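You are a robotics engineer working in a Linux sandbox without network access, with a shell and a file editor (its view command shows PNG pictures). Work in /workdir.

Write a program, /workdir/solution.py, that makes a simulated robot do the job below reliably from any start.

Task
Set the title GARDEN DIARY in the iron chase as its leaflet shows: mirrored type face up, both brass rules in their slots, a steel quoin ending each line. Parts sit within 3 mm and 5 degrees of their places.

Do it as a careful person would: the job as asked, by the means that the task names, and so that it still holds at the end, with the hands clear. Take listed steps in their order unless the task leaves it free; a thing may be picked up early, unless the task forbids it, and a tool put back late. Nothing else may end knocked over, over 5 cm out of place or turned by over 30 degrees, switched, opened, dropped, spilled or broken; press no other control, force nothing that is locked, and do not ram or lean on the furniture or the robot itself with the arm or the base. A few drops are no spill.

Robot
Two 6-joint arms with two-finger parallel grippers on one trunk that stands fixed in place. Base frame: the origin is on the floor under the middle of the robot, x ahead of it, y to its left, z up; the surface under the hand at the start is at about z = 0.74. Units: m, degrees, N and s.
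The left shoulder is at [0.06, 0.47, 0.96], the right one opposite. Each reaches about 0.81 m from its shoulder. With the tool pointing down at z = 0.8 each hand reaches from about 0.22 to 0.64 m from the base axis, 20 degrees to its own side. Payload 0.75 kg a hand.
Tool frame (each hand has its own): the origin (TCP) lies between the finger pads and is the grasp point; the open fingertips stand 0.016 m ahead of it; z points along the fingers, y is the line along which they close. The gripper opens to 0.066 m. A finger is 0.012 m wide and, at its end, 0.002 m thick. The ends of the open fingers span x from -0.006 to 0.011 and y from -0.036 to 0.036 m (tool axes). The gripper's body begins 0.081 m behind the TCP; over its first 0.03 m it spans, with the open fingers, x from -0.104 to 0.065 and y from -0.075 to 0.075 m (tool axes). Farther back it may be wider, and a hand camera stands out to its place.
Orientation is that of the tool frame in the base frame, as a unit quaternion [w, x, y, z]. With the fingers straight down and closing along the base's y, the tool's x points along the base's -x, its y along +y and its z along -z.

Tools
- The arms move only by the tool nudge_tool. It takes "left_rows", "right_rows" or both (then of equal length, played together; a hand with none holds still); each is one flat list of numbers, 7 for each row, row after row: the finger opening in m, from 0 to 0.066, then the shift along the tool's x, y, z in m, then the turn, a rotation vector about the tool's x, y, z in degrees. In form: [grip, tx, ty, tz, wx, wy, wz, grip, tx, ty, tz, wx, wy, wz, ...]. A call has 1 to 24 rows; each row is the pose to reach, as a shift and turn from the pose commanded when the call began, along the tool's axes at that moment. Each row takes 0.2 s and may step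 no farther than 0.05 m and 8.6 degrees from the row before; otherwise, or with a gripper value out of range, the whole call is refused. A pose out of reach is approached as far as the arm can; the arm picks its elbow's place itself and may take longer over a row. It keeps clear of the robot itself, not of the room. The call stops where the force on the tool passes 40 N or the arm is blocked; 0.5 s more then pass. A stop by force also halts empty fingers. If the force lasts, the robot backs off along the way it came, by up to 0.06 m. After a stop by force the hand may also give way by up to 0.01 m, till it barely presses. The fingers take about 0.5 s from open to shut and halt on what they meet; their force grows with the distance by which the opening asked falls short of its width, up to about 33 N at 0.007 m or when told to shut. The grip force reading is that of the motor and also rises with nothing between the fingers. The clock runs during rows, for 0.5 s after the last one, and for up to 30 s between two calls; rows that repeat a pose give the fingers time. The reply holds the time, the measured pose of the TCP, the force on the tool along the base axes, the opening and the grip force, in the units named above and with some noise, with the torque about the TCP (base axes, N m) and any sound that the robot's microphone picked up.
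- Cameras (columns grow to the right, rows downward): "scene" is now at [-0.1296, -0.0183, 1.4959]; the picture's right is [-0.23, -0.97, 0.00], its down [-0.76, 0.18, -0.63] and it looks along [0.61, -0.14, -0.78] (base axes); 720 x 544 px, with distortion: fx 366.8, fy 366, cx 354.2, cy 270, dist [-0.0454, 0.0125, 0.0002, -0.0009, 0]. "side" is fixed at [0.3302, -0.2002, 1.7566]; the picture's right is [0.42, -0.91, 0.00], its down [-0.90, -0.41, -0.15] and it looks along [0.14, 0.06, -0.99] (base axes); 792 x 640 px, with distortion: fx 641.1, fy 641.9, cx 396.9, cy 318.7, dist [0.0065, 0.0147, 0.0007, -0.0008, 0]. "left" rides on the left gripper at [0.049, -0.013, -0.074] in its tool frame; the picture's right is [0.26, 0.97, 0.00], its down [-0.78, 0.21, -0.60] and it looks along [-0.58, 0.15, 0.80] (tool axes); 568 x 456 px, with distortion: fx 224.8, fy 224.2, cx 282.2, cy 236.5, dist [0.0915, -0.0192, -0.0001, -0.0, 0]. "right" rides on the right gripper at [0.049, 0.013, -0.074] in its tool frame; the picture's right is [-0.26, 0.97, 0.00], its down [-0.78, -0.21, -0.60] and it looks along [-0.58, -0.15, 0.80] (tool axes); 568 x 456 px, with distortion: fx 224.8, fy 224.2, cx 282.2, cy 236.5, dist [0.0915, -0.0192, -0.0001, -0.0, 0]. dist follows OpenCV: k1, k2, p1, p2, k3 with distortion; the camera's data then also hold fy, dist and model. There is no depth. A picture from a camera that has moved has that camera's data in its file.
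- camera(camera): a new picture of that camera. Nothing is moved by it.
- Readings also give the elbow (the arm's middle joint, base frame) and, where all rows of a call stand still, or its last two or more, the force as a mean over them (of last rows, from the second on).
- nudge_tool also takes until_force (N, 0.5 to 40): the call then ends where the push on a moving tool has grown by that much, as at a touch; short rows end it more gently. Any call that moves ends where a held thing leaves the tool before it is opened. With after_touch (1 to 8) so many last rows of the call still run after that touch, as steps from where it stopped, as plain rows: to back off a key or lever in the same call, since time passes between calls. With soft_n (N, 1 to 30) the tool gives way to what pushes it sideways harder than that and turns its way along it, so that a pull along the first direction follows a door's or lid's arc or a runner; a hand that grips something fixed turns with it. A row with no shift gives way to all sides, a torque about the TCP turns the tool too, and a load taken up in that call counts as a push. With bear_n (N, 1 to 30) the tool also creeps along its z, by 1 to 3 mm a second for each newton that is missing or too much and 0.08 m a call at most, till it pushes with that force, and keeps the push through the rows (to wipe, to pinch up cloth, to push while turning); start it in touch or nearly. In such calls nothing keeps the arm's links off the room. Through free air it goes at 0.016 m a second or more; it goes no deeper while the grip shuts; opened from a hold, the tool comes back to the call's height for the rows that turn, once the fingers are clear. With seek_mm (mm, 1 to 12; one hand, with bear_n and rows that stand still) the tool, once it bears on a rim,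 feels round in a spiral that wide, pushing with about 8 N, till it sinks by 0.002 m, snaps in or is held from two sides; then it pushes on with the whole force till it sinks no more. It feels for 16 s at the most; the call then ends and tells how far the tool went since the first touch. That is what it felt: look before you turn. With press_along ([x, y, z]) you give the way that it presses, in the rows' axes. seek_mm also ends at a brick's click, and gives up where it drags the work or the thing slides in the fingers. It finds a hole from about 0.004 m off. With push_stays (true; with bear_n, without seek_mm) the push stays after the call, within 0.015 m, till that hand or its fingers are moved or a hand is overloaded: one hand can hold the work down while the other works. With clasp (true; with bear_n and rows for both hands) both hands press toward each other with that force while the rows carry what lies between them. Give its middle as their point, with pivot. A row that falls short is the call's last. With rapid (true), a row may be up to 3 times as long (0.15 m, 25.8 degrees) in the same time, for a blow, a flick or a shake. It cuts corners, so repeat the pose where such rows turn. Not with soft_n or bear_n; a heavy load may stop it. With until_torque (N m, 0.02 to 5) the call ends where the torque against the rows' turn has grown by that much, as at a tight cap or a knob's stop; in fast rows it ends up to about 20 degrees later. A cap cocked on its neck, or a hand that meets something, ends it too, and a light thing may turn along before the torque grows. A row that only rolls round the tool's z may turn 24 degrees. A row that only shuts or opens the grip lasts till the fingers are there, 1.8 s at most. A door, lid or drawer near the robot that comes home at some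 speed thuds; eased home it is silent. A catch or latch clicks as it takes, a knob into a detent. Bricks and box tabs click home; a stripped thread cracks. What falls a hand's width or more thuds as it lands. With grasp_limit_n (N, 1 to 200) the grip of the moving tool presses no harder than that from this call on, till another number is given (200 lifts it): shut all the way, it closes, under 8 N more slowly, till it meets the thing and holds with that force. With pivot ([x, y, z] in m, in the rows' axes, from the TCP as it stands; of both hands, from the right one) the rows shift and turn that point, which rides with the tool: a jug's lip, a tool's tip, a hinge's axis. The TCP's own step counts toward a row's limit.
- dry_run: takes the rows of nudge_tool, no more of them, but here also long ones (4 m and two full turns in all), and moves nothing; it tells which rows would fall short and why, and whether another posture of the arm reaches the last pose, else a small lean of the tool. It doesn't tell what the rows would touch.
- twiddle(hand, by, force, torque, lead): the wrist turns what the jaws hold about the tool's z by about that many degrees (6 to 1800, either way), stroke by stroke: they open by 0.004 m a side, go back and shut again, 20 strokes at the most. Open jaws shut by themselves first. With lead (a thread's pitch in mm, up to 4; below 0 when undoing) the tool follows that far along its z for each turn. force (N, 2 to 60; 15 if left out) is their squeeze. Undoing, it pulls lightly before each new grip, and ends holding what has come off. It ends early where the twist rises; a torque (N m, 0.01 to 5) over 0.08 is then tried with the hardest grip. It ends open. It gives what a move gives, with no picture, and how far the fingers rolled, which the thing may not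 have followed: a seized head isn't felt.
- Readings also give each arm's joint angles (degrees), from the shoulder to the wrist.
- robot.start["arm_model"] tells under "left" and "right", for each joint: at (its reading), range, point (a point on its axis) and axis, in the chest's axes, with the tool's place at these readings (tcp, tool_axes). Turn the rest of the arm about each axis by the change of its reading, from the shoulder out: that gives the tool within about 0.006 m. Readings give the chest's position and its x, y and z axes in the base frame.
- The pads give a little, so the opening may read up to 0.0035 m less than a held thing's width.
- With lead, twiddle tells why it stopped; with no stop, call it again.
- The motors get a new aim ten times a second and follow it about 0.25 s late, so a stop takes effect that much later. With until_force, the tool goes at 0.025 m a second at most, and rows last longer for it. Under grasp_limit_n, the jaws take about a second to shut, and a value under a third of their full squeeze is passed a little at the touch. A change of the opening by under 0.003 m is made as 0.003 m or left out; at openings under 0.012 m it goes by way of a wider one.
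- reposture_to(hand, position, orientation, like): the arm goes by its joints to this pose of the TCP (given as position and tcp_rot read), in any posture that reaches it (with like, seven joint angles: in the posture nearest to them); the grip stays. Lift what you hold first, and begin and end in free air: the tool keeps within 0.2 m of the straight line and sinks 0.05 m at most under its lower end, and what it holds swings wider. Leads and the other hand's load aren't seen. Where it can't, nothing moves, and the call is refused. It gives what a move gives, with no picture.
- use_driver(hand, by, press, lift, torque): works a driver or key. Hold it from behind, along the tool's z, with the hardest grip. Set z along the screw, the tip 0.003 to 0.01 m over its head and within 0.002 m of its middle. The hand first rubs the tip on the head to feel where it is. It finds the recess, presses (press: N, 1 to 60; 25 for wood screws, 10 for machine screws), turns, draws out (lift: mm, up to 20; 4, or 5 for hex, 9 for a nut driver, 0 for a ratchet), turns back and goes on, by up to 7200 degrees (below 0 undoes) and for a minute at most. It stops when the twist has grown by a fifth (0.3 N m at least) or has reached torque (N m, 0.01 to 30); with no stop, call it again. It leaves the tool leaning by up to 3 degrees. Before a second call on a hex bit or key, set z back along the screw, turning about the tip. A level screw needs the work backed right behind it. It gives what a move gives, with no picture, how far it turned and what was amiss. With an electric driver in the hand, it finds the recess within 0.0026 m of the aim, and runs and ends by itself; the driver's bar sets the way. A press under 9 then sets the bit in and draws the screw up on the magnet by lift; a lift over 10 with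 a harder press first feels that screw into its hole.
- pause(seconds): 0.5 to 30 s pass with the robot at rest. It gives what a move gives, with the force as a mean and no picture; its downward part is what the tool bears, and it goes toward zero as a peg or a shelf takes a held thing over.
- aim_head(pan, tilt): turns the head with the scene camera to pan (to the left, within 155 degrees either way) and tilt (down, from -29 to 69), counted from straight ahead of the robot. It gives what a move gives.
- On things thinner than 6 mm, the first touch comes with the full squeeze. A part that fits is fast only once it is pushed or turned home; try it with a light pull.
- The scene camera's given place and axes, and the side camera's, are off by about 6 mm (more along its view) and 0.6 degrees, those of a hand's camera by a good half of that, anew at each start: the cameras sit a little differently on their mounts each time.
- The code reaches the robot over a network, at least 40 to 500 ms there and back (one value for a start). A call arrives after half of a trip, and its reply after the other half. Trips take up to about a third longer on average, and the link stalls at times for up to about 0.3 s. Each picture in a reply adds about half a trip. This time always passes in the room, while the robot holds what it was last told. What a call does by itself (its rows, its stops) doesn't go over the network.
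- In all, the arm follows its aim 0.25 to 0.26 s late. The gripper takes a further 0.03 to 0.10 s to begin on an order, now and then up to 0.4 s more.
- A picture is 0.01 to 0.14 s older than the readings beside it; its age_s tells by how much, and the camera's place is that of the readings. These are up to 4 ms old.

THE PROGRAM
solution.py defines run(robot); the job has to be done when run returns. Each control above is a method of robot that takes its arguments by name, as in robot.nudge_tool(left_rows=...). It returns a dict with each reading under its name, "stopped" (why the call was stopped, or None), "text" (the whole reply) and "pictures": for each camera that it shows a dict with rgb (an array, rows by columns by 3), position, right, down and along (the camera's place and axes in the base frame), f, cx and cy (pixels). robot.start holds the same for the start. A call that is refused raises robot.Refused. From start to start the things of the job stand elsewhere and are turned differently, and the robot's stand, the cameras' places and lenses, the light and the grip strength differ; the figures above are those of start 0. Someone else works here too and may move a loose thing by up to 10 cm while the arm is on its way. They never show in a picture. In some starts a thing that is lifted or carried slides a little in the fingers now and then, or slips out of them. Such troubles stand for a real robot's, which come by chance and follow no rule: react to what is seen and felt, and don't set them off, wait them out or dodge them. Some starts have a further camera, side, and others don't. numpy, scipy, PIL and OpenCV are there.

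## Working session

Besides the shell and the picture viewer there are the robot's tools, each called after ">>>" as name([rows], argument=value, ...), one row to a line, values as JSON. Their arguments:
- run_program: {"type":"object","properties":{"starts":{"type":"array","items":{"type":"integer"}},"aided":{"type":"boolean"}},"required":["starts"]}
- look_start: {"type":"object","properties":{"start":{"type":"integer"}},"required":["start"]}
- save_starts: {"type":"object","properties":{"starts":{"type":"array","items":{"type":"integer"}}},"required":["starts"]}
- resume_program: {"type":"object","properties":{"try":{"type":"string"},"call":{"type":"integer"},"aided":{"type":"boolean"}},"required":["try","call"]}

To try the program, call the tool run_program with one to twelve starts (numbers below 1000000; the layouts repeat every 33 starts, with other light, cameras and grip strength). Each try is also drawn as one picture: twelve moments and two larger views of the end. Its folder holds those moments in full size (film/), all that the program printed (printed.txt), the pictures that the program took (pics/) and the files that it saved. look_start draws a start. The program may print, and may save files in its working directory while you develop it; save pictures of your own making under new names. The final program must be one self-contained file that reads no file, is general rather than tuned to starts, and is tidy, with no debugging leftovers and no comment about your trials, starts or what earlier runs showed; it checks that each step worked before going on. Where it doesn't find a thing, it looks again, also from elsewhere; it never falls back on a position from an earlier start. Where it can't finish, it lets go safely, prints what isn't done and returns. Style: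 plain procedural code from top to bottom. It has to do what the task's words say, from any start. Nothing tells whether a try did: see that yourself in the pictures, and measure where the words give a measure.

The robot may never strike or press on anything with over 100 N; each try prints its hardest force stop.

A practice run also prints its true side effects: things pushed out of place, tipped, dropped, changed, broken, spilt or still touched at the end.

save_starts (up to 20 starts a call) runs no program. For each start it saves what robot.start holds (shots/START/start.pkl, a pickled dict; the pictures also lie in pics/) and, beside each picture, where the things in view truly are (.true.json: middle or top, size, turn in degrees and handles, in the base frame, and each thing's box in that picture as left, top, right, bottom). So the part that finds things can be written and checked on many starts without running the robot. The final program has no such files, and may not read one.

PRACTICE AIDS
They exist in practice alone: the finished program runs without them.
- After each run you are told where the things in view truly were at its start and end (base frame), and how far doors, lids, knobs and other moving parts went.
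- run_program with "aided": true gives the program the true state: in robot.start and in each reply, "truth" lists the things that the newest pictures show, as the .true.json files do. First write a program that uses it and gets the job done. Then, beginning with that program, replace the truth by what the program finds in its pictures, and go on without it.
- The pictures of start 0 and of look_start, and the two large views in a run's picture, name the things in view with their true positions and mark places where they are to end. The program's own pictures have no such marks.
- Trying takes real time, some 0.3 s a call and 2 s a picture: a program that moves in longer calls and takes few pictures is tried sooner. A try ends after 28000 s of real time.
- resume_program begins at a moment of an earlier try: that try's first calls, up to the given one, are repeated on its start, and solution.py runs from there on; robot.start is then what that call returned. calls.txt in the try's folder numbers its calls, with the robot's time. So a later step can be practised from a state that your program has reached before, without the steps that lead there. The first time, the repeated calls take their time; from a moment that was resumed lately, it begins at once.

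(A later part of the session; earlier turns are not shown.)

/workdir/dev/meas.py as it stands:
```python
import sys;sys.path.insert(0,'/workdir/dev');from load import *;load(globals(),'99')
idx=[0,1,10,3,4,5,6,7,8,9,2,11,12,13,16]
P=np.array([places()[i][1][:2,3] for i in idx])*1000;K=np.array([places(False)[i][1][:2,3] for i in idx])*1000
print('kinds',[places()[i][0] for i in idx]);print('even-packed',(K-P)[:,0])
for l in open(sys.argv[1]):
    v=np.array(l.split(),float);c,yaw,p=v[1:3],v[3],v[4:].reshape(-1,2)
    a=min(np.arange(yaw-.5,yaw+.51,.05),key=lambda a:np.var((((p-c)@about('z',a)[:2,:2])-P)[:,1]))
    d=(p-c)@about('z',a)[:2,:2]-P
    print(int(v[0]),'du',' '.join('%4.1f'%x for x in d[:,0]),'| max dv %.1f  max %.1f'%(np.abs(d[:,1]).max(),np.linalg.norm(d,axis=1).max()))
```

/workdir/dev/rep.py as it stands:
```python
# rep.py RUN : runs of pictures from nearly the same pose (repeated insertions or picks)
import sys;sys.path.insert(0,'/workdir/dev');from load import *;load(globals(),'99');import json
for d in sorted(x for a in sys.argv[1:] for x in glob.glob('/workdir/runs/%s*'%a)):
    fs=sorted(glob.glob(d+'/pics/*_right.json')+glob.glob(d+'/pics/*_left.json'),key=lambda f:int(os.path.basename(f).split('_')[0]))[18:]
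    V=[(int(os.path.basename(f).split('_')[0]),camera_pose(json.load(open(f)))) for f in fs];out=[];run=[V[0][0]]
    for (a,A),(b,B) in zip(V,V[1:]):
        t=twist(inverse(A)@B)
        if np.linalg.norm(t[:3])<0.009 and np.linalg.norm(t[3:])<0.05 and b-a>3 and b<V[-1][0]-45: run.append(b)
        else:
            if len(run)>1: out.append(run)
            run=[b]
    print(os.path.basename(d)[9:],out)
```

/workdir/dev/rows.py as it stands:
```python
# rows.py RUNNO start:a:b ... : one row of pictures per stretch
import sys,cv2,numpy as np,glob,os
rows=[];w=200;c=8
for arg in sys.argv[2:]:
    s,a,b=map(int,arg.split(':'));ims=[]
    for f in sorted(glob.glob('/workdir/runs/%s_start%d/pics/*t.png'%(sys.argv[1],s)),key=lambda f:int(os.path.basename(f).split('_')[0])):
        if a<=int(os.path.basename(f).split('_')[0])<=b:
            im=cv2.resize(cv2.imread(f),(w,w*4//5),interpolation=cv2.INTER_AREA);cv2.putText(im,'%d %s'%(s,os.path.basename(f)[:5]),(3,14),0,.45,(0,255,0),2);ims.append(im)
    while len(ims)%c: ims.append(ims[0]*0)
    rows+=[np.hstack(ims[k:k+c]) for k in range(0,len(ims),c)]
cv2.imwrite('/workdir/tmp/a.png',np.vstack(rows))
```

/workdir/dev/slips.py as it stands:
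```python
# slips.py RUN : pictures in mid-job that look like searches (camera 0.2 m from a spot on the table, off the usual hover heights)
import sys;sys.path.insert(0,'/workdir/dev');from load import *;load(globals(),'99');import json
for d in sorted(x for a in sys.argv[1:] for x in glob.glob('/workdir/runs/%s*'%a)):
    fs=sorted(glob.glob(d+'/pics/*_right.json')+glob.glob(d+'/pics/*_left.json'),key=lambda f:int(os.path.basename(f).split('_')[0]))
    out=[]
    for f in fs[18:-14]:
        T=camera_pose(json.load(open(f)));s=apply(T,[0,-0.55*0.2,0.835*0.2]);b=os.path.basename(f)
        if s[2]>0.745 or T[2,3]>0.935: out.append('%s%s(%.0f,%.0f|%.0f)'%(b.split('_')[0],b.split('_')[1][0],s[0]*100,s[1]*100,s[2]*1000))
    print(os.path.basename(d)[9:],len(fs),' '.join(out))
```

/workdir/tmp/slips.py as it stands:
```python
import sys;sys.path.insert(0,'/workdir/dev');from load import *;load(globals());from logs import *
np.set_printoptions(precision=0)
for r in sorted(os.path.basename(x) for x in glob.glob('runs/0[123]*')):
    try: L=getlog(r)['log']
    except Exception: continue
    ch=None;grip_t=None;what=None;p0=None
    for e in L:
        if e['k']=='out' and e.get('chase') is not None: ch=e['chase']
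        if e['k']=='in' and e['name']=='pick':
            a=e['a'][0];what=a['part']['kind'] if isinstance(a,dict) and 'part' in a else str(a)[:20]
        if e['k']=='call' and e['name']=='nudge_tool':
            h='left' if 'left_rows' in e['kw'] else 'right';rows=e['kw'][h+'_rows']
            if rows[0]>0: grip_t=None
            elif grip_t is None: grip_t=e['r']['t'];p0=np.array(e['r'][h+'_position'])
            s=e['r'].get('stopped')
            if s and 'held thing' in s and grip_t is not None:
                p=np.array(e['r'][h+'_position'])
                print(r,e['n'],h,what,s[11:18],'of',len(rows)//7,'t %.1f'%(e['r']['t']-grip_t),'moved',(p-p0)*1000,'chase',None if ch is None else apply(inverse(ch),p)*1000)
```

>>> run_program(starts=[484,485,486,487,488,489,490,491,492,493,494,495])

```text
start 484: the program ran to its end; ended at 1147 s after 516 calls; force stops 0; side effects: none; picture: runs/079_start484/film.png
truly, at the start (base frame, m): iron chase middle [0.625, -0.153, 0.748], turned 101.0 degrees; letter g type middle [0.511, 0.096, 0.756], turned -83.0 degrees; letter a type middle [0.541, -0.317, 0.756], turned -98.0 degrees; letter r type middle [0.588, 0.058, 0.756], turned -85.0 degrees; letter d type middle [0.607, -0.374, 0.756], turned -87.0 degrees; letter e type middle [0.433, 0.135, 0.756], turned -74.0 degrees; letter n type middle [0.471, -0.369, 0.756], turned -94.0 degrees; leaf ornament middle [0.469, -0.423, 0.756], turned -99.0 degrees; letter d type middle [0.455, 0.03, 0.756], turned -78.0 degrees; letter i type middle [0.609, -0.32, 0.756], turned -88.0 degrees; letter a type middle [0.499, 0.149, 0.756], turned -76.0 degrees; letter r type middle [0.537, -0.425, 0.756], turned -94.0 degrees; letter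 y type middle [0.444, 0.082, 0.756], turned -78.0 degrees; leaf ornament middle [0.539, -0.371, 0.756], turned -94.0 degrees; brass rule middle [0.557, -0.476, 0.756], turned -2.0 degrees; steel quoin middle [0.522, 0.044, 0.755], turned -82.0 degrees
truly, at the end (base frame, m): iron chase middle [0.413, -0.163, 0.748], turned 97.0 degrees; letter g type middle [0.377, -0.097, 0.758], turned 97.0 degrees; letter a type middle [0.38, -0.123, 0.758], turned 97.0 degrees; letter r type middle [0.441, -0.168, 0.758], turned 98.0 degrees; letter d type middle [0.386, -0.168, 0.758], turned 97.0 degrees; letter e type middle [0.389, -0.188, 0.758], turned 97.0 degrees; letter n type middle [0.391, -0.211, 0.758], turned 98.0 degrees; leaf ornament middle [0.431, -0.086, 0.758], turned 98.0 degrees; letter d type middle [0.433, -0.106, 0.758], turned 98.0 degrees; letter i type middle [0.435, -0.124, 0.758], turned 98.0 degrees; letter a type middle [0.438, -0.144, 0.758], turned 98.0 degrees; letter r type middle [0.383, -0.146, 0.758], turned 97.0 degrees; letter y type middle [0.444, -0.189, 0.758], turned 98.0 degrees; leaf ornament middle [0.447, -0.209, 0.758], turned 98.0 degrees; brass rule middle [0.351, -0.17, 0.758], turned 97.0 degrees; steel quoin middle [0.449, -0.23, 0.757], turned 97.0 degrees
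All parts are set.

start 485: the program ran to its end; ended at 1197 s after 550 calls; force stops 0; side effects: none; picture: runs/079_start485/film.png
truly, at the start (base frame, m): iron chase middle [0.488, -0.154, 0.748], turned -172.0 degrees; letter g type middle [0.5, 0.117, 0.756], turned -89.0 degrees; letter a type middle [0.49, -0.344, 0.756], turned -85.0 degrees; letter r type middle [0.573, 0.07, 0.756], turned -91.0 degrees; letter d type middle [0.567, -0.384, 0.756], turned -74.0 degrees; letter e type middle [0.427, 0.164, 0.756], turned -80.0 degrees; letter n type middle [0.433, -0.41, 0.756], turned -80.0 degrees; leaf ornament middle [0.443, -0.463, 0.756], turned -86.0 degrees; letter d type middle [0.438, 0.056, 0.756], turned -85.0 degrees; letter i type middle [0.557, -0.331, 0.756], turned -75.0 degrees; letter a type middle [0.494, 0.171, 0.756], turned -83.0 degrees; letter r type middle [0.51, -0.45, 0.756], turned -81.0 degrees; letter y type middle [0.432, 0.11, 0.756], turned -84.0 degrees; leaf ornament middle [0.5, -0.397, 0.756], turned -81.0 degrees; brass rule middle [0.541, -0.495, 0.756], turned 11.0 degrees; steel quoin middle [0.505, 0.063, 0.755], turned -88.0 degrees
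truly, at the end (base frame, m): iron chase middle [0.444, -0.18, 0.748], turned -173.0 degrees; letter g type middle [0.378, -0.215, 0.758], turned -173.0 degrees; letter a type middle [0.404, -0.212, 0.758], turned -173.0 degrees; letter r type middle [0.449, -0.151, 0.758], turned -173.0 degrees; letter d type middle [0.449, -0.207, 0.758], turned -173.0 degrees; letter e type middle [0.47, -0.204, 0.758], turned -173.0 degrees; letter n type middle [0.494, -0.201, 0.758], turned -173.0 degrees; leaf ornament middle [0.368, -0.162, 0.758], turned -173.0 degrees; letter d type middle [0.388, -0.159, 0.758], turned -173.0 degrees; letter i type middle [0.406, -0.157, 0.758], turned -173.0 degrees; letter a type middle [0.426, -0.154, 0.758], turned -173.0 degrees; letter r type middle [0.428, -0.209, 0.758], turned -173.0 degrees; letter y type middle [0.473, -0.149, 0.758], turned -173.0 degrees; leaf ornament middle [0.492, -0.146, 0.758], turned -173.0 degrees; brass rule middle [0.453, -0.242, 0.758], turned 7.0 degrees; steel quoin middle [0.512, -0.144, 0.757], turned -173.0 degrees
All parts are set.

start 486: the program ran to its end; ended at 1050 s after 469 calls; force stops 0; side effects: none; picture: runs/079_start486/film.png
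truly, at the start (base frame, m): iron chase middle [0.514, -0.158, 0.748], turned -96.0 degrees; letter g type middle [0.485, 0.088, 0.756], turned -88.0 degrees; letter a type middle [0.473, -0.347, 0.756], turned -92.0 degrees; letter r type middle [0.558, 0.042, 0.756], turned -90.0 degrees; letter d type middle [0.544, -0.397, 0.756], turned -81.0 degrees; letter e type middle [0.411, 0.135, 0.756], turned -80.0 degrees; letter n type middle [0.408, -0.405, 0.756], turned -88.0 degrees; leaf ornament middle [0.412, -0.459, 0.756], turned -93.0 degrees; letter d type middle [0.423, 0.027, 0.756], turned -84.0 degrees; letter i type middle [0.541, -0.344, 0.756], turned -82.0 degrees; letter a type middle [0.479, 0.142, 0.756], turned -82.0 degrees; letter r type middle [0.479, -0.455, 0.756], turned -88.0 degrees; letter y type middle [0.417, 0.081, 0.756], turned -84.0 degrees; leaf ornament middle [0.476, -0.401, 0.756], turned -88.0 degrees; brass rule middle [0.504, -0.504, 0.756], turned 3.0 degrees; steel quoin middle [0.491, 0.035, 0.755], turned -88.0 degrees
truly, at the end (base frame, m): iron chase middle [0.443, -0.189, 0.748], turned -99.0 degrees; letter g type middle [0.459, -0.262, 0.758], turned -99.0 degrees; letter a type middle [0.463, -0.236, 0.758], turned -99.0 degrees; letter r type middle [0.417, -0.176, 0.758], turned -99.0 degrees; letter d type middle [0.47, -0.192, 0.758], turned -99.0 degrees; letter e type middle [0.473, -0.171, 0.758], turned -99.0 degrees; letter n type middle [0.477, -0.147, 0.758], turned -99.0 degrees; leaf ornament middle [0.404, -0.257, 0.758], turned -99.0 degrees; letter d type middle [0.408, -0.237, 0.758], turned -99.0 degrees; letter i type middle [0.41, -0.22, 0.758], turned -99.0 degrees; letter a type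 middle [0.414, -0.2, 0.758], turned -99.0 degrees; letter r type middle [0.467, -0.213, 0.758], turned -99.0 degrees; letter y type middle [0.421, -0.153, 0.758], turned -99.0 degrees; leaf ornament middle [0.424, -0.134, 0.758], turned -99.0 degrees; brass rule middle [0.505, -0.198, 0.758], turned 81.0 degrees; steel quoin middle [0.427, -0.114, 0.757], turned -99.0 degrees
All parts are set.

start 487: the program ran to its end; ended at 1298 s after 540 calls; force stops 0; side effects: none; picture: runs/079_start487/film.png
truly, at the start (base frame, m): iron chase middle [0.585, -0.084, 0.748], turned -3.0 degrees; letter g type middle [0.508, 0.14, 0.756], turned -75.0 degrees; letter a type middle [0.542, -0.247, 0.756], turned -93.0 degrees; letter r type middle [0.59, 0.111, 0.756], turned -77.0 degrees; letter d type middle [0.613, -0.297, 0.756], turned -82.0 degrees; letter e type middle [0.426, 0.168, 0.756], turned -67.0 degrees; letter n type middle [0.477, -0.304, 0.756], turned -88.0 degrees; leaf ornament middle [0.48, -0.358, 0.756], turned -94.0 degrees; letter d type middle [0.461, 0.066, 0.756], turned -71.0 degrees; letter i type middle [0.61, -0.243, 0.756], turned -83.0 degrees; letter a type middle [0.49, 0.191, 0.756], turned -69.0 degrees; letter r type middle [0.548, -0.355, 0.756], turned -89.0 degrees; letter y type middle [0.443, 0.117, 0.756], turned -71.0 degrees; leaf ornament middle [0.545, -0.301, 0.756], turned -89.0 degrees; brass rule middle [0.572, -0.403, 0.756], turned 3.0 degrees; steel quoin middle [0.525, 0.089, 0.755], turned -75.0 degrees
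truly, at the end (base frame, m): iron chase middle [0.381, -0.117, 0.748], turned -7.0 degrees; letter g type middle [0.453, -0.098, 0.758], turned -7.0 degrees; letter a type middle [0.428, -0.095, 0.758], turned -7.0 degrees; letter r type middle [0.369, -0.143, 0.758], turned -7.0 degrees; letter d type middle [0.383, -0.09, 0.758], turned -7.0 degrees; letter e type middle [0.362, -0.087, 0.758], turned -7.0 degrees; letter n type middle [0.337, -0.084, 0.758], turned -8.0 degrees; leaf ornament middle [0.45, -0.153, 0.758], turned -7.0 degrees; letter d type middle [0.43, -0.15, 0.758], turned -7.0 degrees; letter i type middle [0.413, -0.148, 0.758], turned -7.0 degrees; letter a type middle [0.392, -0.146, 0.758], turned -7.0 degrees; letter r type middle [0.404, -0.092, 0.758], turned -7.0 degrees; letter y type middle [0.345, -0.14, 0.758], turned -7.0 degrees; leaf ornament middle [0.326, -0.137, 0.758], turned -7.0 degrees; brass rule middle [0.389, -0.055, 0.758], turned -7.0 degrees; steel quoin middle [0.307, -0.135, 0.757], turned -7.0 degrees
All parts are set.

start 488: the program ran to its end; ended at 1061 s after 535 calls; force stops 0; side effects: none; picture: runs/079_start488/film.png
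truly, at the start (base frame, m): iron chase middle [0.461, -0.144, 0.748], turned -94.0 degrees; letter g type middle [0.506, 0.077, 0.756], turned -89.0 degrees; letter a type middle [0.484, -0.333, 0.756], turned -111.0 degrees; letter r type middle [0.579, 0.03, 0.756], turned -91.0 degrees; letter d type middle [0.535, -0.404, 0.756], turned -100.0 degrees; letter e type middle [0.433, 0.124, 0.756], turned -81.0 degrees; letter n type middle [0.404, -0.367, 0.756], turned -107.0 degrees; leaf ornament middle [0.39, -0.42, 0.756], turned -112.0 degrees; letter d type middle [0.444, 0.017, 0.756], turned -85.0 degrees; letter i type middle [0.55, -0.352, 0.756], turned -101.0 degrees; letter a type middle [0.501, 0.131, 0.756], turned -83.0 degrees; letter r type middle [0.455, -0.438, 0.756], turned -107.0 degrees; letter y type middle [0.439, 0.071, 0.756], turned -84.0 degrees; leaf ornament middle [0.47, -0.386, 0.756], turned -107.0 degrees; brass rule middle [0.463, -0.492, 0.756], turned -15.0 degrees; steel quoin middle [0.511, 0.023, 0.755], turned -89.0 degrees
truly, at the end (base frame, m): iron chase middle [0.461, -0.145, 0.748], turned -93.0 degrees; letter g type middle [0.484, -0.216, 0.758], turned -93.0 degrees; letter a type middle [0.485, -0.19, 0.758], turned -93.0 degrees; letter r type middle [0.434, -0.135, 0.758], turned -93.0 degrees; letter d type middle [0.488, -0.145, 0.758], turned -93.0 degrees; letter e type middle [0.489, -0.124, 0.758], turned -93.0 degrees; letter n type middle [0.491, -0.099, 0.758], turned -93.0 degrees; leaf ornament middle [0.429, -0.217, 0.758], turned -93.0 degrees; letter d type middle [0.431, -0.197, 0.758], turned -93.0 degrees; letter i type middle [0.432, -0.179, 0.758], turned -93.0 degrees; letter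 a type middle [0.433, -0.158, 0.758], turned -93.0 degrees; letter r type middle [0.487, -0.166, 0.758], turned -93.0 degrees; letter y type middle [0.435, -0.111, 0.758], turned -93.0 degrees; leaf ornament middle [0.437, -0.092, 0.758], turned -93.0 degrees; brass rule middle [0.523, -0.148, 0.758], turned -93.0 degrees; steel quoin middle [0.438, -0.072, 0.757], turned -93.0 degrees
All parts are set.

start 489: the program ran to its end; ended at 968 s after 482 calls; force stops 0; side effects: none; picture: runs/079_start489/film.png
truly, at the start (base frame, m): iron chase middle [0.49, -0.142, 0.748], turned -12.0 degrees; letter g type middle [0.474, 0.092, 0.756], turned -98.0 degrees; letter a type middle [0.541, -0.314, 0.756], turned -99.0 degrees; letter r type middle [0.538, 0.033, 0.756], turned -100.0 degrees; letter d type middle [0.605, -0.372, 0.756], turned -88.0 degrees; letter e type middle [0.409, 0.15, 0.756], turned -90.0 degrees; letter n type middle [0.47, -0.363, 0.756], turned -95.0 degrees; leaf ornament middle [0.466, -0.417, 0.756], turned -100.0 degrees; letter d type middle [0.402, 0.042, 0.756], turned -94.0 degrees; letter i type middle [0.609, -0.318, 0.756], turned -89.0 degrees; letter a type middle [0.477, 0.145, 0.756], turned -92.0 degrees; letter r type middle [0.534, -0.421, 0.756], turned -95.0 degrees; letter y type middle [0.406, 0.096, 0.756], turned -94.0 degrees; leaf ornament middle [0.538, -0.368, 0.756], turned -95.0 degrees; brass rule middle [0.553, -0.473, 0.756], turned -4.0 degrees; steel quoin middle [0.47, 0.038, 0.755], turned -98.0 degrees
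truly, at the end (base frame, m): iron chase middle [0.412, -0.158, 0.748], turned -16.0 degrees; letter g type middle [0.487, -0.15, 0.758], turned -16.0 degrees; letter a type middle [0.462, -0.143, 0.758], turned -16.0 degrees; letter r type middle [0.396, -0.181, 0.758], turned -16.0 degrees; letter d type middle [0.419, -0.131, 0.758], turned -16.0 degrees; letter e type middle [0.399, -0.125, 0.758], turned -16.0 degrees; letter n type middle [0.376, -0.118, 0.758], turned -16.0 degrees; leaf ornament middle [0.475, -0.204, 0.758], turned -16.0 degrees; letter d type middle [0.456, -0.199, 0.758], turned -16.0 degrees; letter i type middle [0.439, -0.194, 0.758], turned -16.0 degrees; letter a type middle [0.419, -0.188, 0.758], turned -16.0 degrees; letter r type middle [0.439, -0.137, 0.758], turned -16.0 degrees; letter y type middle [0.376, -0.176, 0.758], turned -16.0 degrees; leaf ornament middle [0.355, -0.17, 0.758], turned -16.0 degrees; brass rule middle [0.43, -0.097, 0.758], turned -16.0 degrees; steel quoin middle [0.336, -0.164, 0.757], turned -16.0 degrees
All parts are set.

start 490: the program ran to its end; ended at 1147 s after 493 calls; force stops 0; side effects: none; picture: runs/079_start490/film.png
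truly, at the start (base frame, m): iron chase middle [0.552, -0.149, 0.748], turned 102.0 degrees; letter g type middle [0.531, 0.096, 0.756], turned -94.0 degrees; letter a type middle [0.534, -0.354, 0.756], turned -107.0 degrees; letter r type middle [0.599, 0.043, 0.756], turned -96.0 degrees; letter d type middle [0.59, -0.42, 0.756], turned -95.0 degrees; letter e type middle [0.462, 0.15, 0.756], turned -86.0 degrees; letter n type middle [0.457, -0.395, 0.756], turned -102.0 degrees; leaf ornament middle [0.446, -0.448, 0.756], turned -107.0 degrees; letter d type middle [0.463, 0.042, 0.756], turned -90.0 degrees; letter i type middle [0.6, -0.367, 0.756], turned -97.0 degrees; letter a type middle [0.53, 0.15, 0.756], turned -88.0 degrees; letter r type middle [0.513, -0.46, 0.756], turned -103.0 degrees; letter y type middle [0.463, 0.096, 0.756], turned -90.0 degrees; leaf ornament middle [0.523, -0.407, 0.756], turned -103.0 degrees; brass rule middle [0.525, -0.514, 0.756], turned -11.0 degrees; steel quoin middle [0.531, 0.042, 0.755], turned -94.0 degrees
truly, at the end (base frame, m): iron chase middle [0.434, -0.18, 0.748], turned 99.0 degrees; letter g type middle [0.397, -0.115, 0.758], turned 99.0 degrees; letter a type middle [0.4, -0.141, 0.758], turned 99.0 degrees; letter r type middle [0.462, -0.185, 0.758], turned 99.0 degrees; letter d type middle [0.407, -0.186, 0.758], turned 99.0 degrees; letter e type middle [0.41, -0.206, 0.758], turned 99.0 degrees; letter n type middle [0.414, -0.228, 0.758], turned 99.0 degrees; leaf ornament middle [0.45, -0.103, 0.758], turned 99.0 degrees; letter d type middle [0.453, -0.123, 0.758], turned 99.0 degrees; letter i type middle [0.456, -0.141, 0.758], turned 99.0 degrees; letter a type middle [0.459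, -0.161, 0.758], turned 99.0 degrees; letter r type middle [0.404, -0.165, 0.758], turned 99.0 degrees; letter y type middle [0.466, -0.206, 0.758], turned 99.0 degrees; leaf ornament middle [0.469, -0.226, 0.758], turned 99.0 degrees; brass rule middle [0.372, -0.19, 0.758], turned 99.0 degrees; steel quoin middle [0.472, -0.246, 0.757], turned 99.0 degrees
All parts are set.

start 491: the program ran to its end; ended at 1113 s after 474 calls; force stops 0; side effects: none; picture: runs/079_start491/film.png
truly, at the start (base frame, m): iron chase middle [0.464, -0.147, 0.748], turned 11.0 degrees; letter g type middle [0.4, 0.114, 0.756], turned -102.0 degrees; letter a type middle [0.466, -0.32, 0.756], turned -95.0 degrees; letter r type middle [0.46, 0.052, 0.756], turned -104.0 degrees; letter d type middle [0.535, -0.373, 0.756], turned -84.0 degrees; letter e type middle [0.339, 0.177, 0.756], turned -94.0 degrees; letter n type middle [0.399, -0.375, 0.756], turned -90.0 degrees; leaf ornament middle [0.399, -0.429, 0.756], turned -96.0 degrees; letter d type middle [0.325, 0.07, 0.756], turned -98.0 degrees; letter i type middle [0.534, -0.319, 0.756], turned -85.0 degrees; letter a type middle [0.407, 0.168, 0.756], turned -96.0 degrees; letter r type middle [0.467, -0.428, 0.756], turned -91.0 degrees; letter y type middle [0.332, 0.123, 0.756], turned -98.0 degrees; leaf ornament middle [0.467, -0.374, 0.756], turned -91.0 degrees; brass rule middle [0.49, -0.478, 0.756], turned 1.0 degrees; steel quoin middle [0.392, 0.061, 0.755], turned -102.0 degrees
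truly, at the end (base frame, m): iron chase middle [0.422, -0.171, 0.748], turned 8.0 degrees; letter g type middle [0.487, -0.134, 0.758], turned 8.0 degrees; letter a type middle [0.461, -0.138, 0.758], turned 8.0 degrees; letter r type middle [0.417, -0.199, 0.758], turned 8.0 degrees; letter d type middle [0.417, -0.144, 0.758], turned 8.0 degrees; letter e type middle [0.396, -0.147, 0.758], turned 8.0 degrees; letter n type middle [0.371, -0.151, 0.758], turned 8.0 degrees; leaf ornament middle [0.498, -0.188, 0.758], turned 8.0 degrees; letter d type middle [0.479, -0.19, 0.758], turned 8.0 degrees; letter i type middle [0.461, -0.193, 0.758], turned 8.0 degrees; letter a type middle [0.441, -0.196, 0.758], turned 8.0 degrees; letter r type middle [0.438, -0.141, 0.758], turned 8.0 degrees; letter y type middle [0.395, -0.202, 0.758], turned 8.0 degrees; leaf ornament middle [0.375, -0.205, 0.758], turned 9.0 degrees; brass rule middle [0.414, -0.109, 0.758], turned -172.0 degrees; steel quoin middle [0.355, -0.208, 0.757], turned 9.0 degrees
All parts are set.

start 492: the program ran to its end; ended at 1174 s after 513 calls; force stops 0; side effects: none; picture: runs/079_start492/film.png
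truly, at the start (base frame, m): iron chase middle [0.504, -0.097, 0.748], turned 15.0 degrees; letter g type middle [0.447, 0.122, 0.756], turned -98.0 degrees; letter a type middle [0.491, -0.319, 0.756], turned -75.0 degrees; letter r type middle [0.511, 0.064, 0.756], turned -100.0 degrees; letter d type middle [0.573, -0.346, 0.756], turned -64.0 degrees; letter e type middle [0.382, 0.181, 0.756], turned -90.0 degrees; letter n type middle [0.446, -0.394, 0.756], turned -70.0 degrees; leaf ornament middle [0.465, -0.444, 0.756], turned -76.0 degrees; letter d type middle [0.376, 0.073, 0.756], turned -94.0 degrees; letter i type middle [0.554, -0.295, 0.756], turned -65.0 degrees; letter a type middle [0.45, 0.176, 0.756], turned -92.0 degrees; letter r type middle [0.529, -0.42, 0.756], turned -71.0 degrees; letter y type middle [0.379, 0.127, 0.756], turned -94.0 degrees; leaf ornament middle [0.51, -0.37, 0.756], turned -71.0 degrees; brass rule middle [0.567, -0.459, 0.756], turned 21.0 degrees; steel quoin middle [0.443, 0.069, 0.755], turned -98.0 degrees
truly, at the end (base frame, m): iron chase middle [0.427, -0.165, 0.748], turned 15.0 degrees; letter g type middle [0.487, -0.12, 0.758], turned 15.0 degrees; letter a type middle [0.462, -0.127, 0.758], turned 15.0 degrees; letter r type middle [0.426, -0.193, 0.758], turned 15.0 degrees; letter d type middle [0.418, -0.139, 0.758], turned 15.0 degrees; letter e type middle [0.398, -0.144, 0.758], turned 15.0 degrees; letter n type middle [0.376, -0.15, 0.758], turned 15.0 degrees; leaf ornament middle [0.505, -0.172, 0.758], turned 15.0 degrees; letter d type middle [0.486, -0.177, 0.758], turned 15.0 degrees; letter i type middle [0.468, -0.182, 0.758], turned 15.0 degrees; letter a type middle [0.449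, -0.187, 0.758], turned 15.0 degrees; letter r type middle [0.439, -0.133, 0.758], turned 15.0 degrees; letter y type middle [0.404, -0.199, 0.758], turned 16.0 degrees; leaf ornament middle [0.385, -0.204, 0.758], turned 16.0 degrees; brass rule middle [0.41, -0.104, 0.758], turned -165.0 degrees; steel quoin middle [0.366, -0.209, 0.757], turned 16.0 degrees
All parts are set.

start 493: the program ran to its end; ended at 1140 s after 538 calls; force stops 0; side effects: none; picture: runs/079_start493/film.png
truly, at the start (base frame, m): iron chase middle [0.507, -0.153, 0.748], turned 93.0 degrees; letter g type middle [0.459, 0.084, 0.756], turned -103.0 degrees; letter a type middle [0.497, -0.367, 0.756], turned -97.0 degrees; letter r type middle [0.519, 0.021, 0.756], turned -105.0 degrees; letter d type middle [0.564, -0.422, 0.756], turned -85.0 degrees; letter e type middle [0.399, 0.147, 0.756], turned -94.0 degrees; letter n type middle [0.428, -0.42, 0.756], turned -92.0 degrees; leaf ornament middle [0.427, -0.474, 0.756], turned -97.0 degrees; letter d type middle [0.384, 0.04, 0.756], turned -98.0 degrees; letter i type middle [0.565, -0.368, 0.756], turned -87.0 degrees; letter a type middle [0.467, 0.137, 0.756], turned -96.0 degrees; letter r type middle [0.495, -0.475, 0.756], turned -93.0 degrees; letter y type middle [0.392, 0.093, 0.756], turned -98.0 degrees; leaf ornament middle [0.496, -0.421, 0.756], turned -93.0 degrees; brass rule middle [0.516, -0.525, 0.756], turned -1.0 degrees; steel quoin middle [0.452, 0.03, 0.755], turned -102.0 degrees
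truly, at the end (base frame, m): iron chase middle [0.445, -0.199, 0.748], turned 91.0 degrees; letter g type middle [0.417, -0.129, 0.758], turned 91.0 degrees; letter a type middle [0.417, -0.155, 0.758], turned 91.0 degrees; letter r type middle [0.473, -0.207, 0.758], turned 91.0 degrees; letter d type middle [0.418, -0.2, 0.758], turned 91.0 degrees; letter e type middle [0.419, -0.221, 0.758], turned 91.0 degrees; letter n type middle [0.419, -0.246, 0.758], turned 91.0 degrees; leaf ornament middle [0.472, -0.125, 0.758], turned 91.0 degrees; letter d type middle [0.472, -0.145, 0.758], turned 91.0 degrees; letter i type middle [0.472, -0.163, 0.758], turned 91.0 degrees; letter a type middle [0.473, -0.183, 0.758], turned 91.0 degrees; letter r type middle [0.418, -0.179, 0.758], turned 91.0 degrees; letter y type middle [0.474, -0.23, 0.758], turned 91.0 degrees; leaf ornament middle [0.474, -0.25, 0.758], turned 91.0 degrees; brass rule middle [0.383, -0.2, 0.758], turned 91.0 degrees; steel quoin middle [0.474, -0.269, 0.757], turned 91.0 degrees
All parts are set.

start 494: the program ran to its end; ended at 1227 s after 547 calls; force stops 0; side effects: none; picture: runs/079_start494/film.png
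truly, at the start (base frame, m): iron chase middle [0.573, -0.158, 0.748], turned 17.0 degrees; letter g type middle [0.52, 0.065, 0.756], turned -92.0 degrees; letter a type middle [0.588, -0.331, 0.756], turned -107.0 degrees; letter r type middle [0.591, 0.014, 0.756], turned -94.0 degrees; letter d type middle [0.644, -0.397, 0.756], turned -95.0 degrees; letter e type middle [0.449, 0.115, 0.756], turned -83.0 degrees; letter n type middle [0.511, -0.371, 0.756], turned -102.0 degrees; leaf ornament middle [0.5, -0.424, 0.756], turned -107.0 degrees; letter d type middle [0.455, 0.007, 0.756], turned -87.0 degrees; letter i type middle [0.654, -0.344, 0.756], turned -97.0 degrees; letter a type middle [0.517, 0.119, 0.756], turned -85.0 degrees; letter r type middle [0.567, -0.437, 0.756], turned -103.0 degrees; letter y type middle [0.452, 0.061, 0.756], turned -87.0 degrees; leaf ornament middle [0.577, -0.384, 0.756], turned -103.0 degrees; brass rule middle [0.579, -0.491, 0.756], turned -11.0 degrees; steel quoin middle [0.523, 0.011, 0.755], turned -91.0 degrees
truly, at the end (base frame, m): iron chase middle [0.441, -0.202, 0.748], turned 10.0 degrees; letter g type middle [0.505, -0.162, 0.758], turned 10.0 degrees; letter a type middle [0.479, -0.167, 0.758], turned 10.0 degrees; letter r type middle [0.438, -0.23, 0.758], turned 10.0 degrees; letter d type middle [0.435, -0.175, 0.758], turned 10.0 degrees; letter e type middle [0.414, -0.179, 0.758], turned 10.0 degrees; letter n type middle [0.391, -0.183, 0.758], turned 11.0 degrees; leaf ornament middle [0.518, -0.215, 0.758], turned 10.0 degrees; letter d type middle [0.498, -0.219, 0.758], turned 10.0 degrees; letter i type middle [0.481, -0.222, 0.758], turned 10.0 degrees; letter a type middle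 [0.461, -0.226, 0.758], turned 10.0 degrees; letter r type middle [0.456, -0.171, 0.758], turned 10.0 degrees; letter y type middle [0.414, -0.234, 0.758], turned 10.0 degrees; leaf ornament middle [0.395, -0.238, 0.758], turned 10.0 degrees; brass rule middle [0.43, -0.14, 0.758], turned 10.0 degrees; steel quoin middle [0.376, -0.241, 0.757], turned 10.0 degrees
All parts are set.

start 495: the program ran to its end; ended at 1079 s after 512 calls; force stops 0; side effects: none; picture: runs/079_start495/film.png
truly, at the start (base frame, m): iron chase middle [0.527, -0.156, 0.748], turned -9.0 degrees; letter g type middle [0.528, 0.063, 0.756], turned -98.0 degrees; letter a type middle [0.437, -0.343, 0.756], turned -110.0 degrees; letter r type middle [0.592, 0.005, 0.756], turned -100.0 degrees; letter d type middle [0.49, -0.412, 0.756], turned -98.0 degrees; letter e type middle [0.463, 0.121, 0.756], turned -90.0 degrees; letter n type middle [0.358, -0.38, 0.756], turned -105.0 degrees; leaf ornament middle [0.345, -0.432, 0.756], turned -110.0 degrees; letter d type middle [0.456, 0.014, 0.756], turned -94.0 degrees; letter i type middle [0.503, -0.36, 0.756], turned -100.0 degrees; letter a type middle [0.531, 0.117, 0.756], turned -92.0 degrees; letter r type middle [0.411, -0.448, 0.756], turned -106.0 degrees; letter y type middle [0.46, 0.067, 0.756], turned -94.0 degrees; leaf ornament middle [0.424, -0.396, 0.756], turned -106.0 degrees; brass rule middle [0.42, -0.502, 0.756], turned -14.0 degrees; steel quoin middle [0.524, 0.009, 0.755], turned -98.0 degrees
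truly, at the end (base frame, m): iron chase middle [0.447, -0.204, 0.748], turned -8.0 degrees; letter g type middle [0.52, -0.187, 0.758], turned -8.0 degrees; letter a type middle [0.494, -0.183, 0.758], turned -8.0 degrees; letter r type middle [0.434, -0.23, 0.758], turned -8.0 degrees; letter d type middle [0.449, -0.177, 0.758], turned -8.0 degrees; letter e type middle [0.429, -0.174, 0.758], turned -8.0 degrees; letter n type middle [0.404, -0.171, 0.758], turned -8.0 degrees; leaf ornament middle [0.516, -0.242, 0.758], turned -8.0 degrees; letter d type middle [0.496, -0.239, 0.758], turned -8.0 degrees; letter i type middle [0.478, -0.236, 0.758], turned -8.0 degrees; letter a type middle [0.458, -0.233, 0.758], turned -8.0 degrees; letter r type middle [0.471, -0.18, 0.758], turned -8.0 degrees; letter y type middle [0.411, -0.226, 0.758], turned -8.0 degrees; leaf ornament middle [0.392, -0.224, 0.758], turned -8.0 degrees; brass rule middle [0.456, -0.142, 0.758], turned -8.0 degrees; steel quoin middle [0.372, -0.221, 0.757], turned -8.0 degrees
All parts are set.
```

```bash
cd /workdir && export OPENBLAS_NUM_THREADS=1; cat > tmp/end079.txt <<'EOF'
484 413 -163 97 377 -97 380 -123 441 -168 386 -168 389 -188 391 -211 431 -86 433 -106 435 -124 438 -144 383 -146 444 -189 447 -209 351 -170 449 -230
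485 444 -180 -173 378 -215 404 -212 449 -151 449 -207 470 -204 494 -201 368 -162 388 -159 406 -157 426 -154 428 -209 473 -149 492 -146 453 -242 512 -144
486 443 -189 -99 459 -262 463 -236 417 -176 470 -192 473 -171 477 -147 404 -257 408 -237 410 -220 414 -200 467 -213 421 -153 424 -134 505 -198 427 -114
487 381 -117 -7 453 -98 428 -95 369 -143 383 -90 362 -87 337 -84 450 -153 430 -150 413 -148 392 -146 404 -92 345 -140 326 -137 389 -55 307 -135
488 461 -145 -93 484 -216 485 -190 434 -135 488 -145 489 -124 491 -99 429 -217 431 -197 432 -179 433 -158 487 -166 435 -111 437 -92 523 -148 438 -72
489 412 -158 -16 487 -150 462 -143 396 -181 419 -131 399 -125 376 -118 475 -204 456 -199 439 -194 419 -188 439 -137 376 -176 355 -170 430 -97 336 -164
490 434 -180 99 397 -115 400 -141 462 -185 407 -186 410 -206 414 -228 450 -103 453 -123 456 -141 459 -161 404 -165 466 -206 469 -226 372 -190 472 -246
491 422 -171 8 487 -134 461 -138 417 -199 417 -144 396 -147 371 -151 498 -188 479 -190 461 -193 441 -196 438 -141 395 -202 375 -205 414 -109 355 -208
492 427 -165 15 487 -120 462 -127 426 -193 418 -139 398 -144 376 -150 505 -172 486 -177 468 -182 449 -187 439 -133 404 -199 385 -204 410 -104 366 -209
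493 445 -199 91 417 -129 417 -155 473 -207 418 -200 419 -221 419 -246 472 -125 472 -145 472 -163 473 -183 418 -179 474 -230 474 -250 383 -200 474 -269
494 441 -202 10 505 -162 479 -167 438 -230 435 -175 414 -179 391 -183 518 -215 498 -219 481 -222 461 -226 456 -171 414 -234 395 -238 430 -140 376 -241
495 447 -204 -8 520 -187 494 -183 434 -230 449 -177 429 -174 404 -171 516 -242 496 -239 478 -236 458 -233 471 -180 411 -226 392 -224 456 -142 372 -221
EOF
python dev/meas.py tmp/end079.txt; python dev/endp.py tmp/end079.txt 079; python dev/slips.py 079; python dev/rep.py 079
```

```text
kinds ['G', 'A', 'R', 'D', 'E', 'N', 'leaf', 'D', 'I', 'A', 'R', 'Y', 'leaf', 'rule', 'quoin']
even-packed [0.36 0.73 1.83 1.45 1.81 2.18 0.37 0.73 1.1  1.47 1.09 2.2  2.57 0.   2.93]
484 du  0.6  0.8  1.5  1.2  1.9  1.4  0.9  1.2  1.3  1.7  1.6  1.4  0.8  1.0 -0.4 | max dv 0.6  max 2.0
485 du  0.3  0.5  1.6  1.0  0.8 -0.8  0.1  0.2  0.4  0.7  0.4 -1.4 -1.0 -1.4 -1.2 | max dv 0.7  max 1.8
486 du  0.2  0.2  1.3  1.4  1.2 -0.6  0.1  0.1  1.2  1.4  0.9 -1.0 -0.6 -0.8 -0.9 | max dv 0.6  max 1.5
487 du -0.3  0.8  1.4  1.4  1.1 -1.5 -0.2 -0.1  1.0  0.5  0.7 -1.8 -1.4  0.3 -0.6 | max dv 0.8  max 1.8
488 du  0.1  0.4  1.7  1.1  1.0 -1.5  0.6  0.9  1.1  0.7  0.4 -1.2 -0.7 -0.7 -0.9 | max dv 0.8  max 1.7
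489 du  0.4  0.8  1.1  2.0  2.0  0.6  0.1  0.8  1.4  1.0  1.1  1.5 -0.7  0.4 -0.7 | max dv 1.1  max 2.2
490 du  0.4  0.6  0.9  0.9  1.6  1.8  0.6  0.7  0.7  1.0  0.3  0.6  0.0 -0.5 -0.4 | max dv 0.7  max 1.8
491 du  0.1  0.1  1.2  1.5  1.3 -1.5 -0.3  1.0  1.0  1.3  1.0  0.1 -0.5  0.8 -0.9 | max dv 0.6  max 1.5
492 du  0.1  0.5  1.9  0.7  1.1  0.8  0.4  1.1  0.7  1.6  0.8  0.2  0.1 -0.7  0.3 | max dv 0.9  max 2.0
493 du  1.1  1.4  1.6  2.2  2.1 -0.3  0.4  0.7  0.9  1.5  1.4 -0.4 -0.8  0.1  0.1 | max dv 1.0  max 2.4
494 du  0.7  0.5  2.1  1.6  1.2  0.5  0.3  0.2  1.2  1.4  1.3 -1.2 -1.0  0.3 -0.3 | max dv 0.8  max 2.1
495 du  0.4  0.4  0.9  0.9  1.6 -1.0  0.6  0.7  0.7  1.0  1.3 -1.4 -0.8  0.1 -1.2 | max dv 0.9  max 1.6
484 109 070r(40,-15|768) 217r(41,-16|766)
485 108 062r(44,-17|759) 460r(44,-17|759)
486 104 064r(44,-20|757)
487 115 070r(37,-12|765) 208r(37,-12|764) 398r(34,-29|774) 400r(35,-30|769) 403r(35,-29|768) 461l(32,1|756)
488 110 417r(55,-7|748)
489 106 064r(41,-16|761) 368r(42,-16|758)
490 110 065r(42,-17|762) 466r(42,-17|760)
491 105 064r(42,-17|763) 368r(35,-10|745) 404r(37,-22|746)
492 108 065r(42,-17|765) 418r(35,-10|745)
493 125 055r(59,-47|790) 057r(54,-47|804) 060r(55,-40|756) 062r(52,-50|754) 065r(38,2|760) 067r(50,-18|758) 082r(44,-23|762) 362r(45,-21|761) 400l(49,18|767) 410l(49,20|760) 412l(50,19|763) 415l(50,20|760) 417l(49,15|762) 511r(44,-21|760)
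494 108 067r(44,-20|756)
495 114 052r(38,-45|743) 055r(48,-45|788) 057r(44,-45|808) 060r(45,-38|757) 062r(42,-48|756) 065r(45,-1|759) 067r(52,-19|762) 083r(43,-22|765) 402r(45,-22|764)
484 []
485 []
486 []
487 []
488 [[125, 132], [202, 208], [261, 268], [348, 355], [466, 474]]
489 []
490 []
491 []
492 [[181, 187], [220, 226, 233], [268, 276]]
493 []
494 [[241, 248]]
495 [[202, 208]]
```

View /workdir/tmp/a1.png

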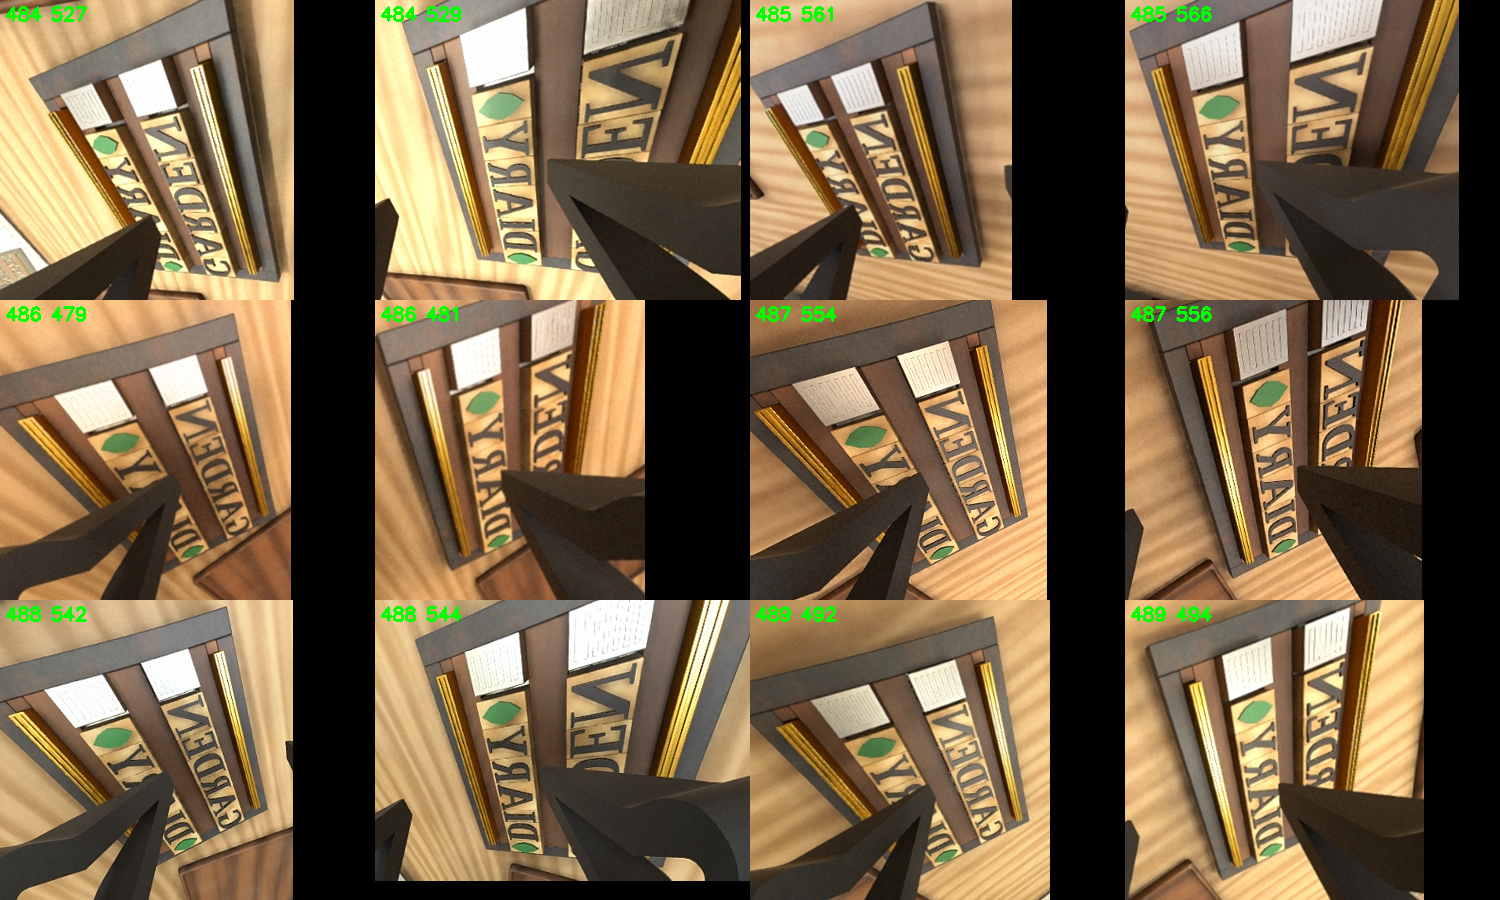

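View /workdir/tmp/a2.png

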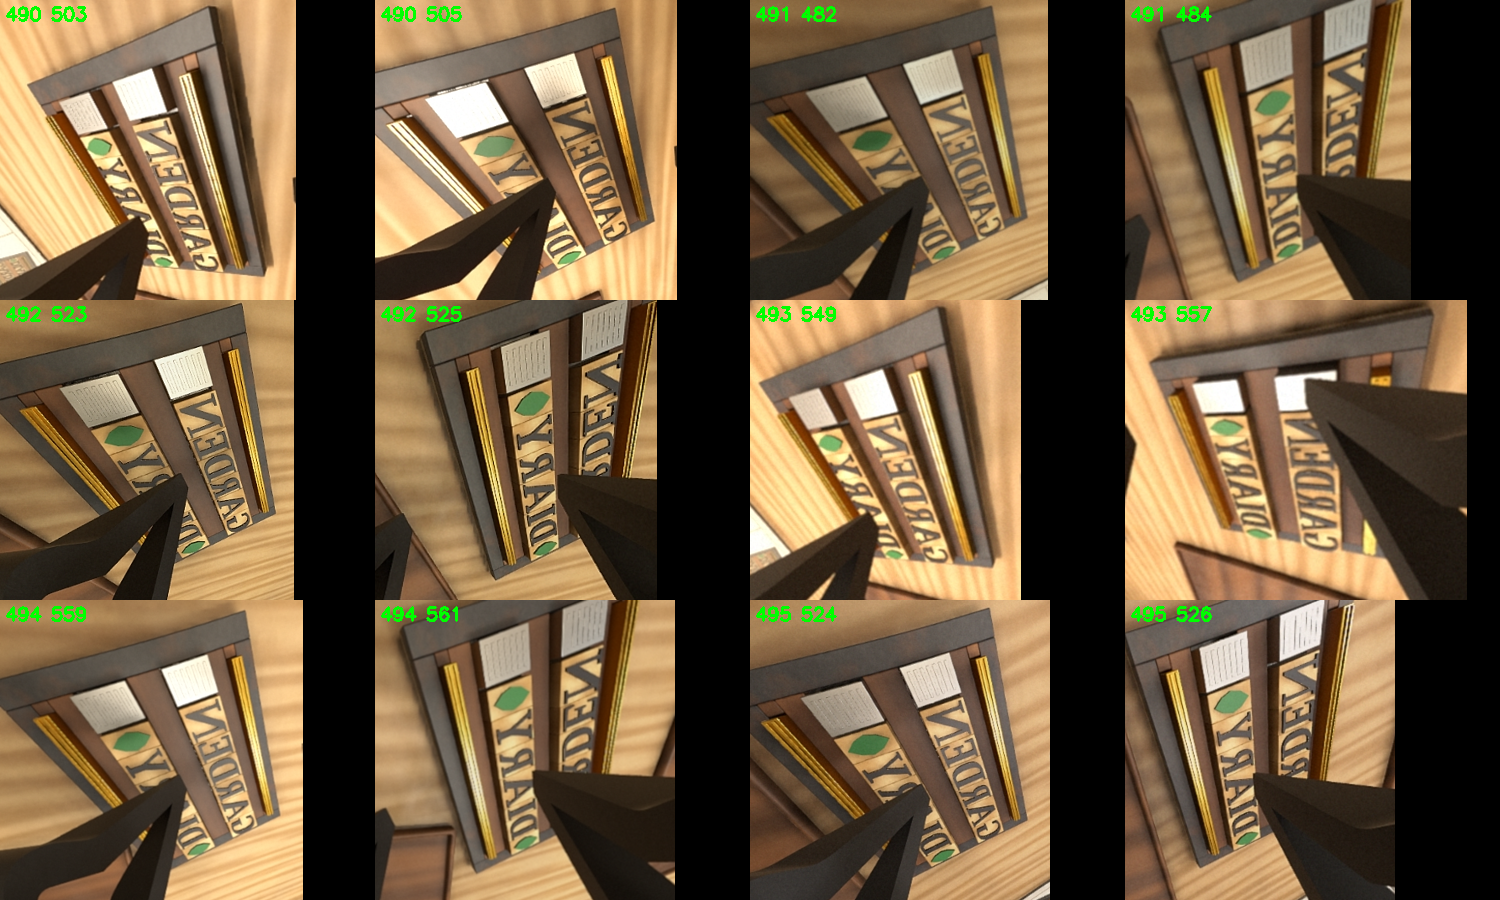

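```bash
cd /workdir; python dev/rows.py 079 487:378:435 487:440:480 493:385:465 488:115:140 492:210:245 488:455:485
```

```text
(no output)
```

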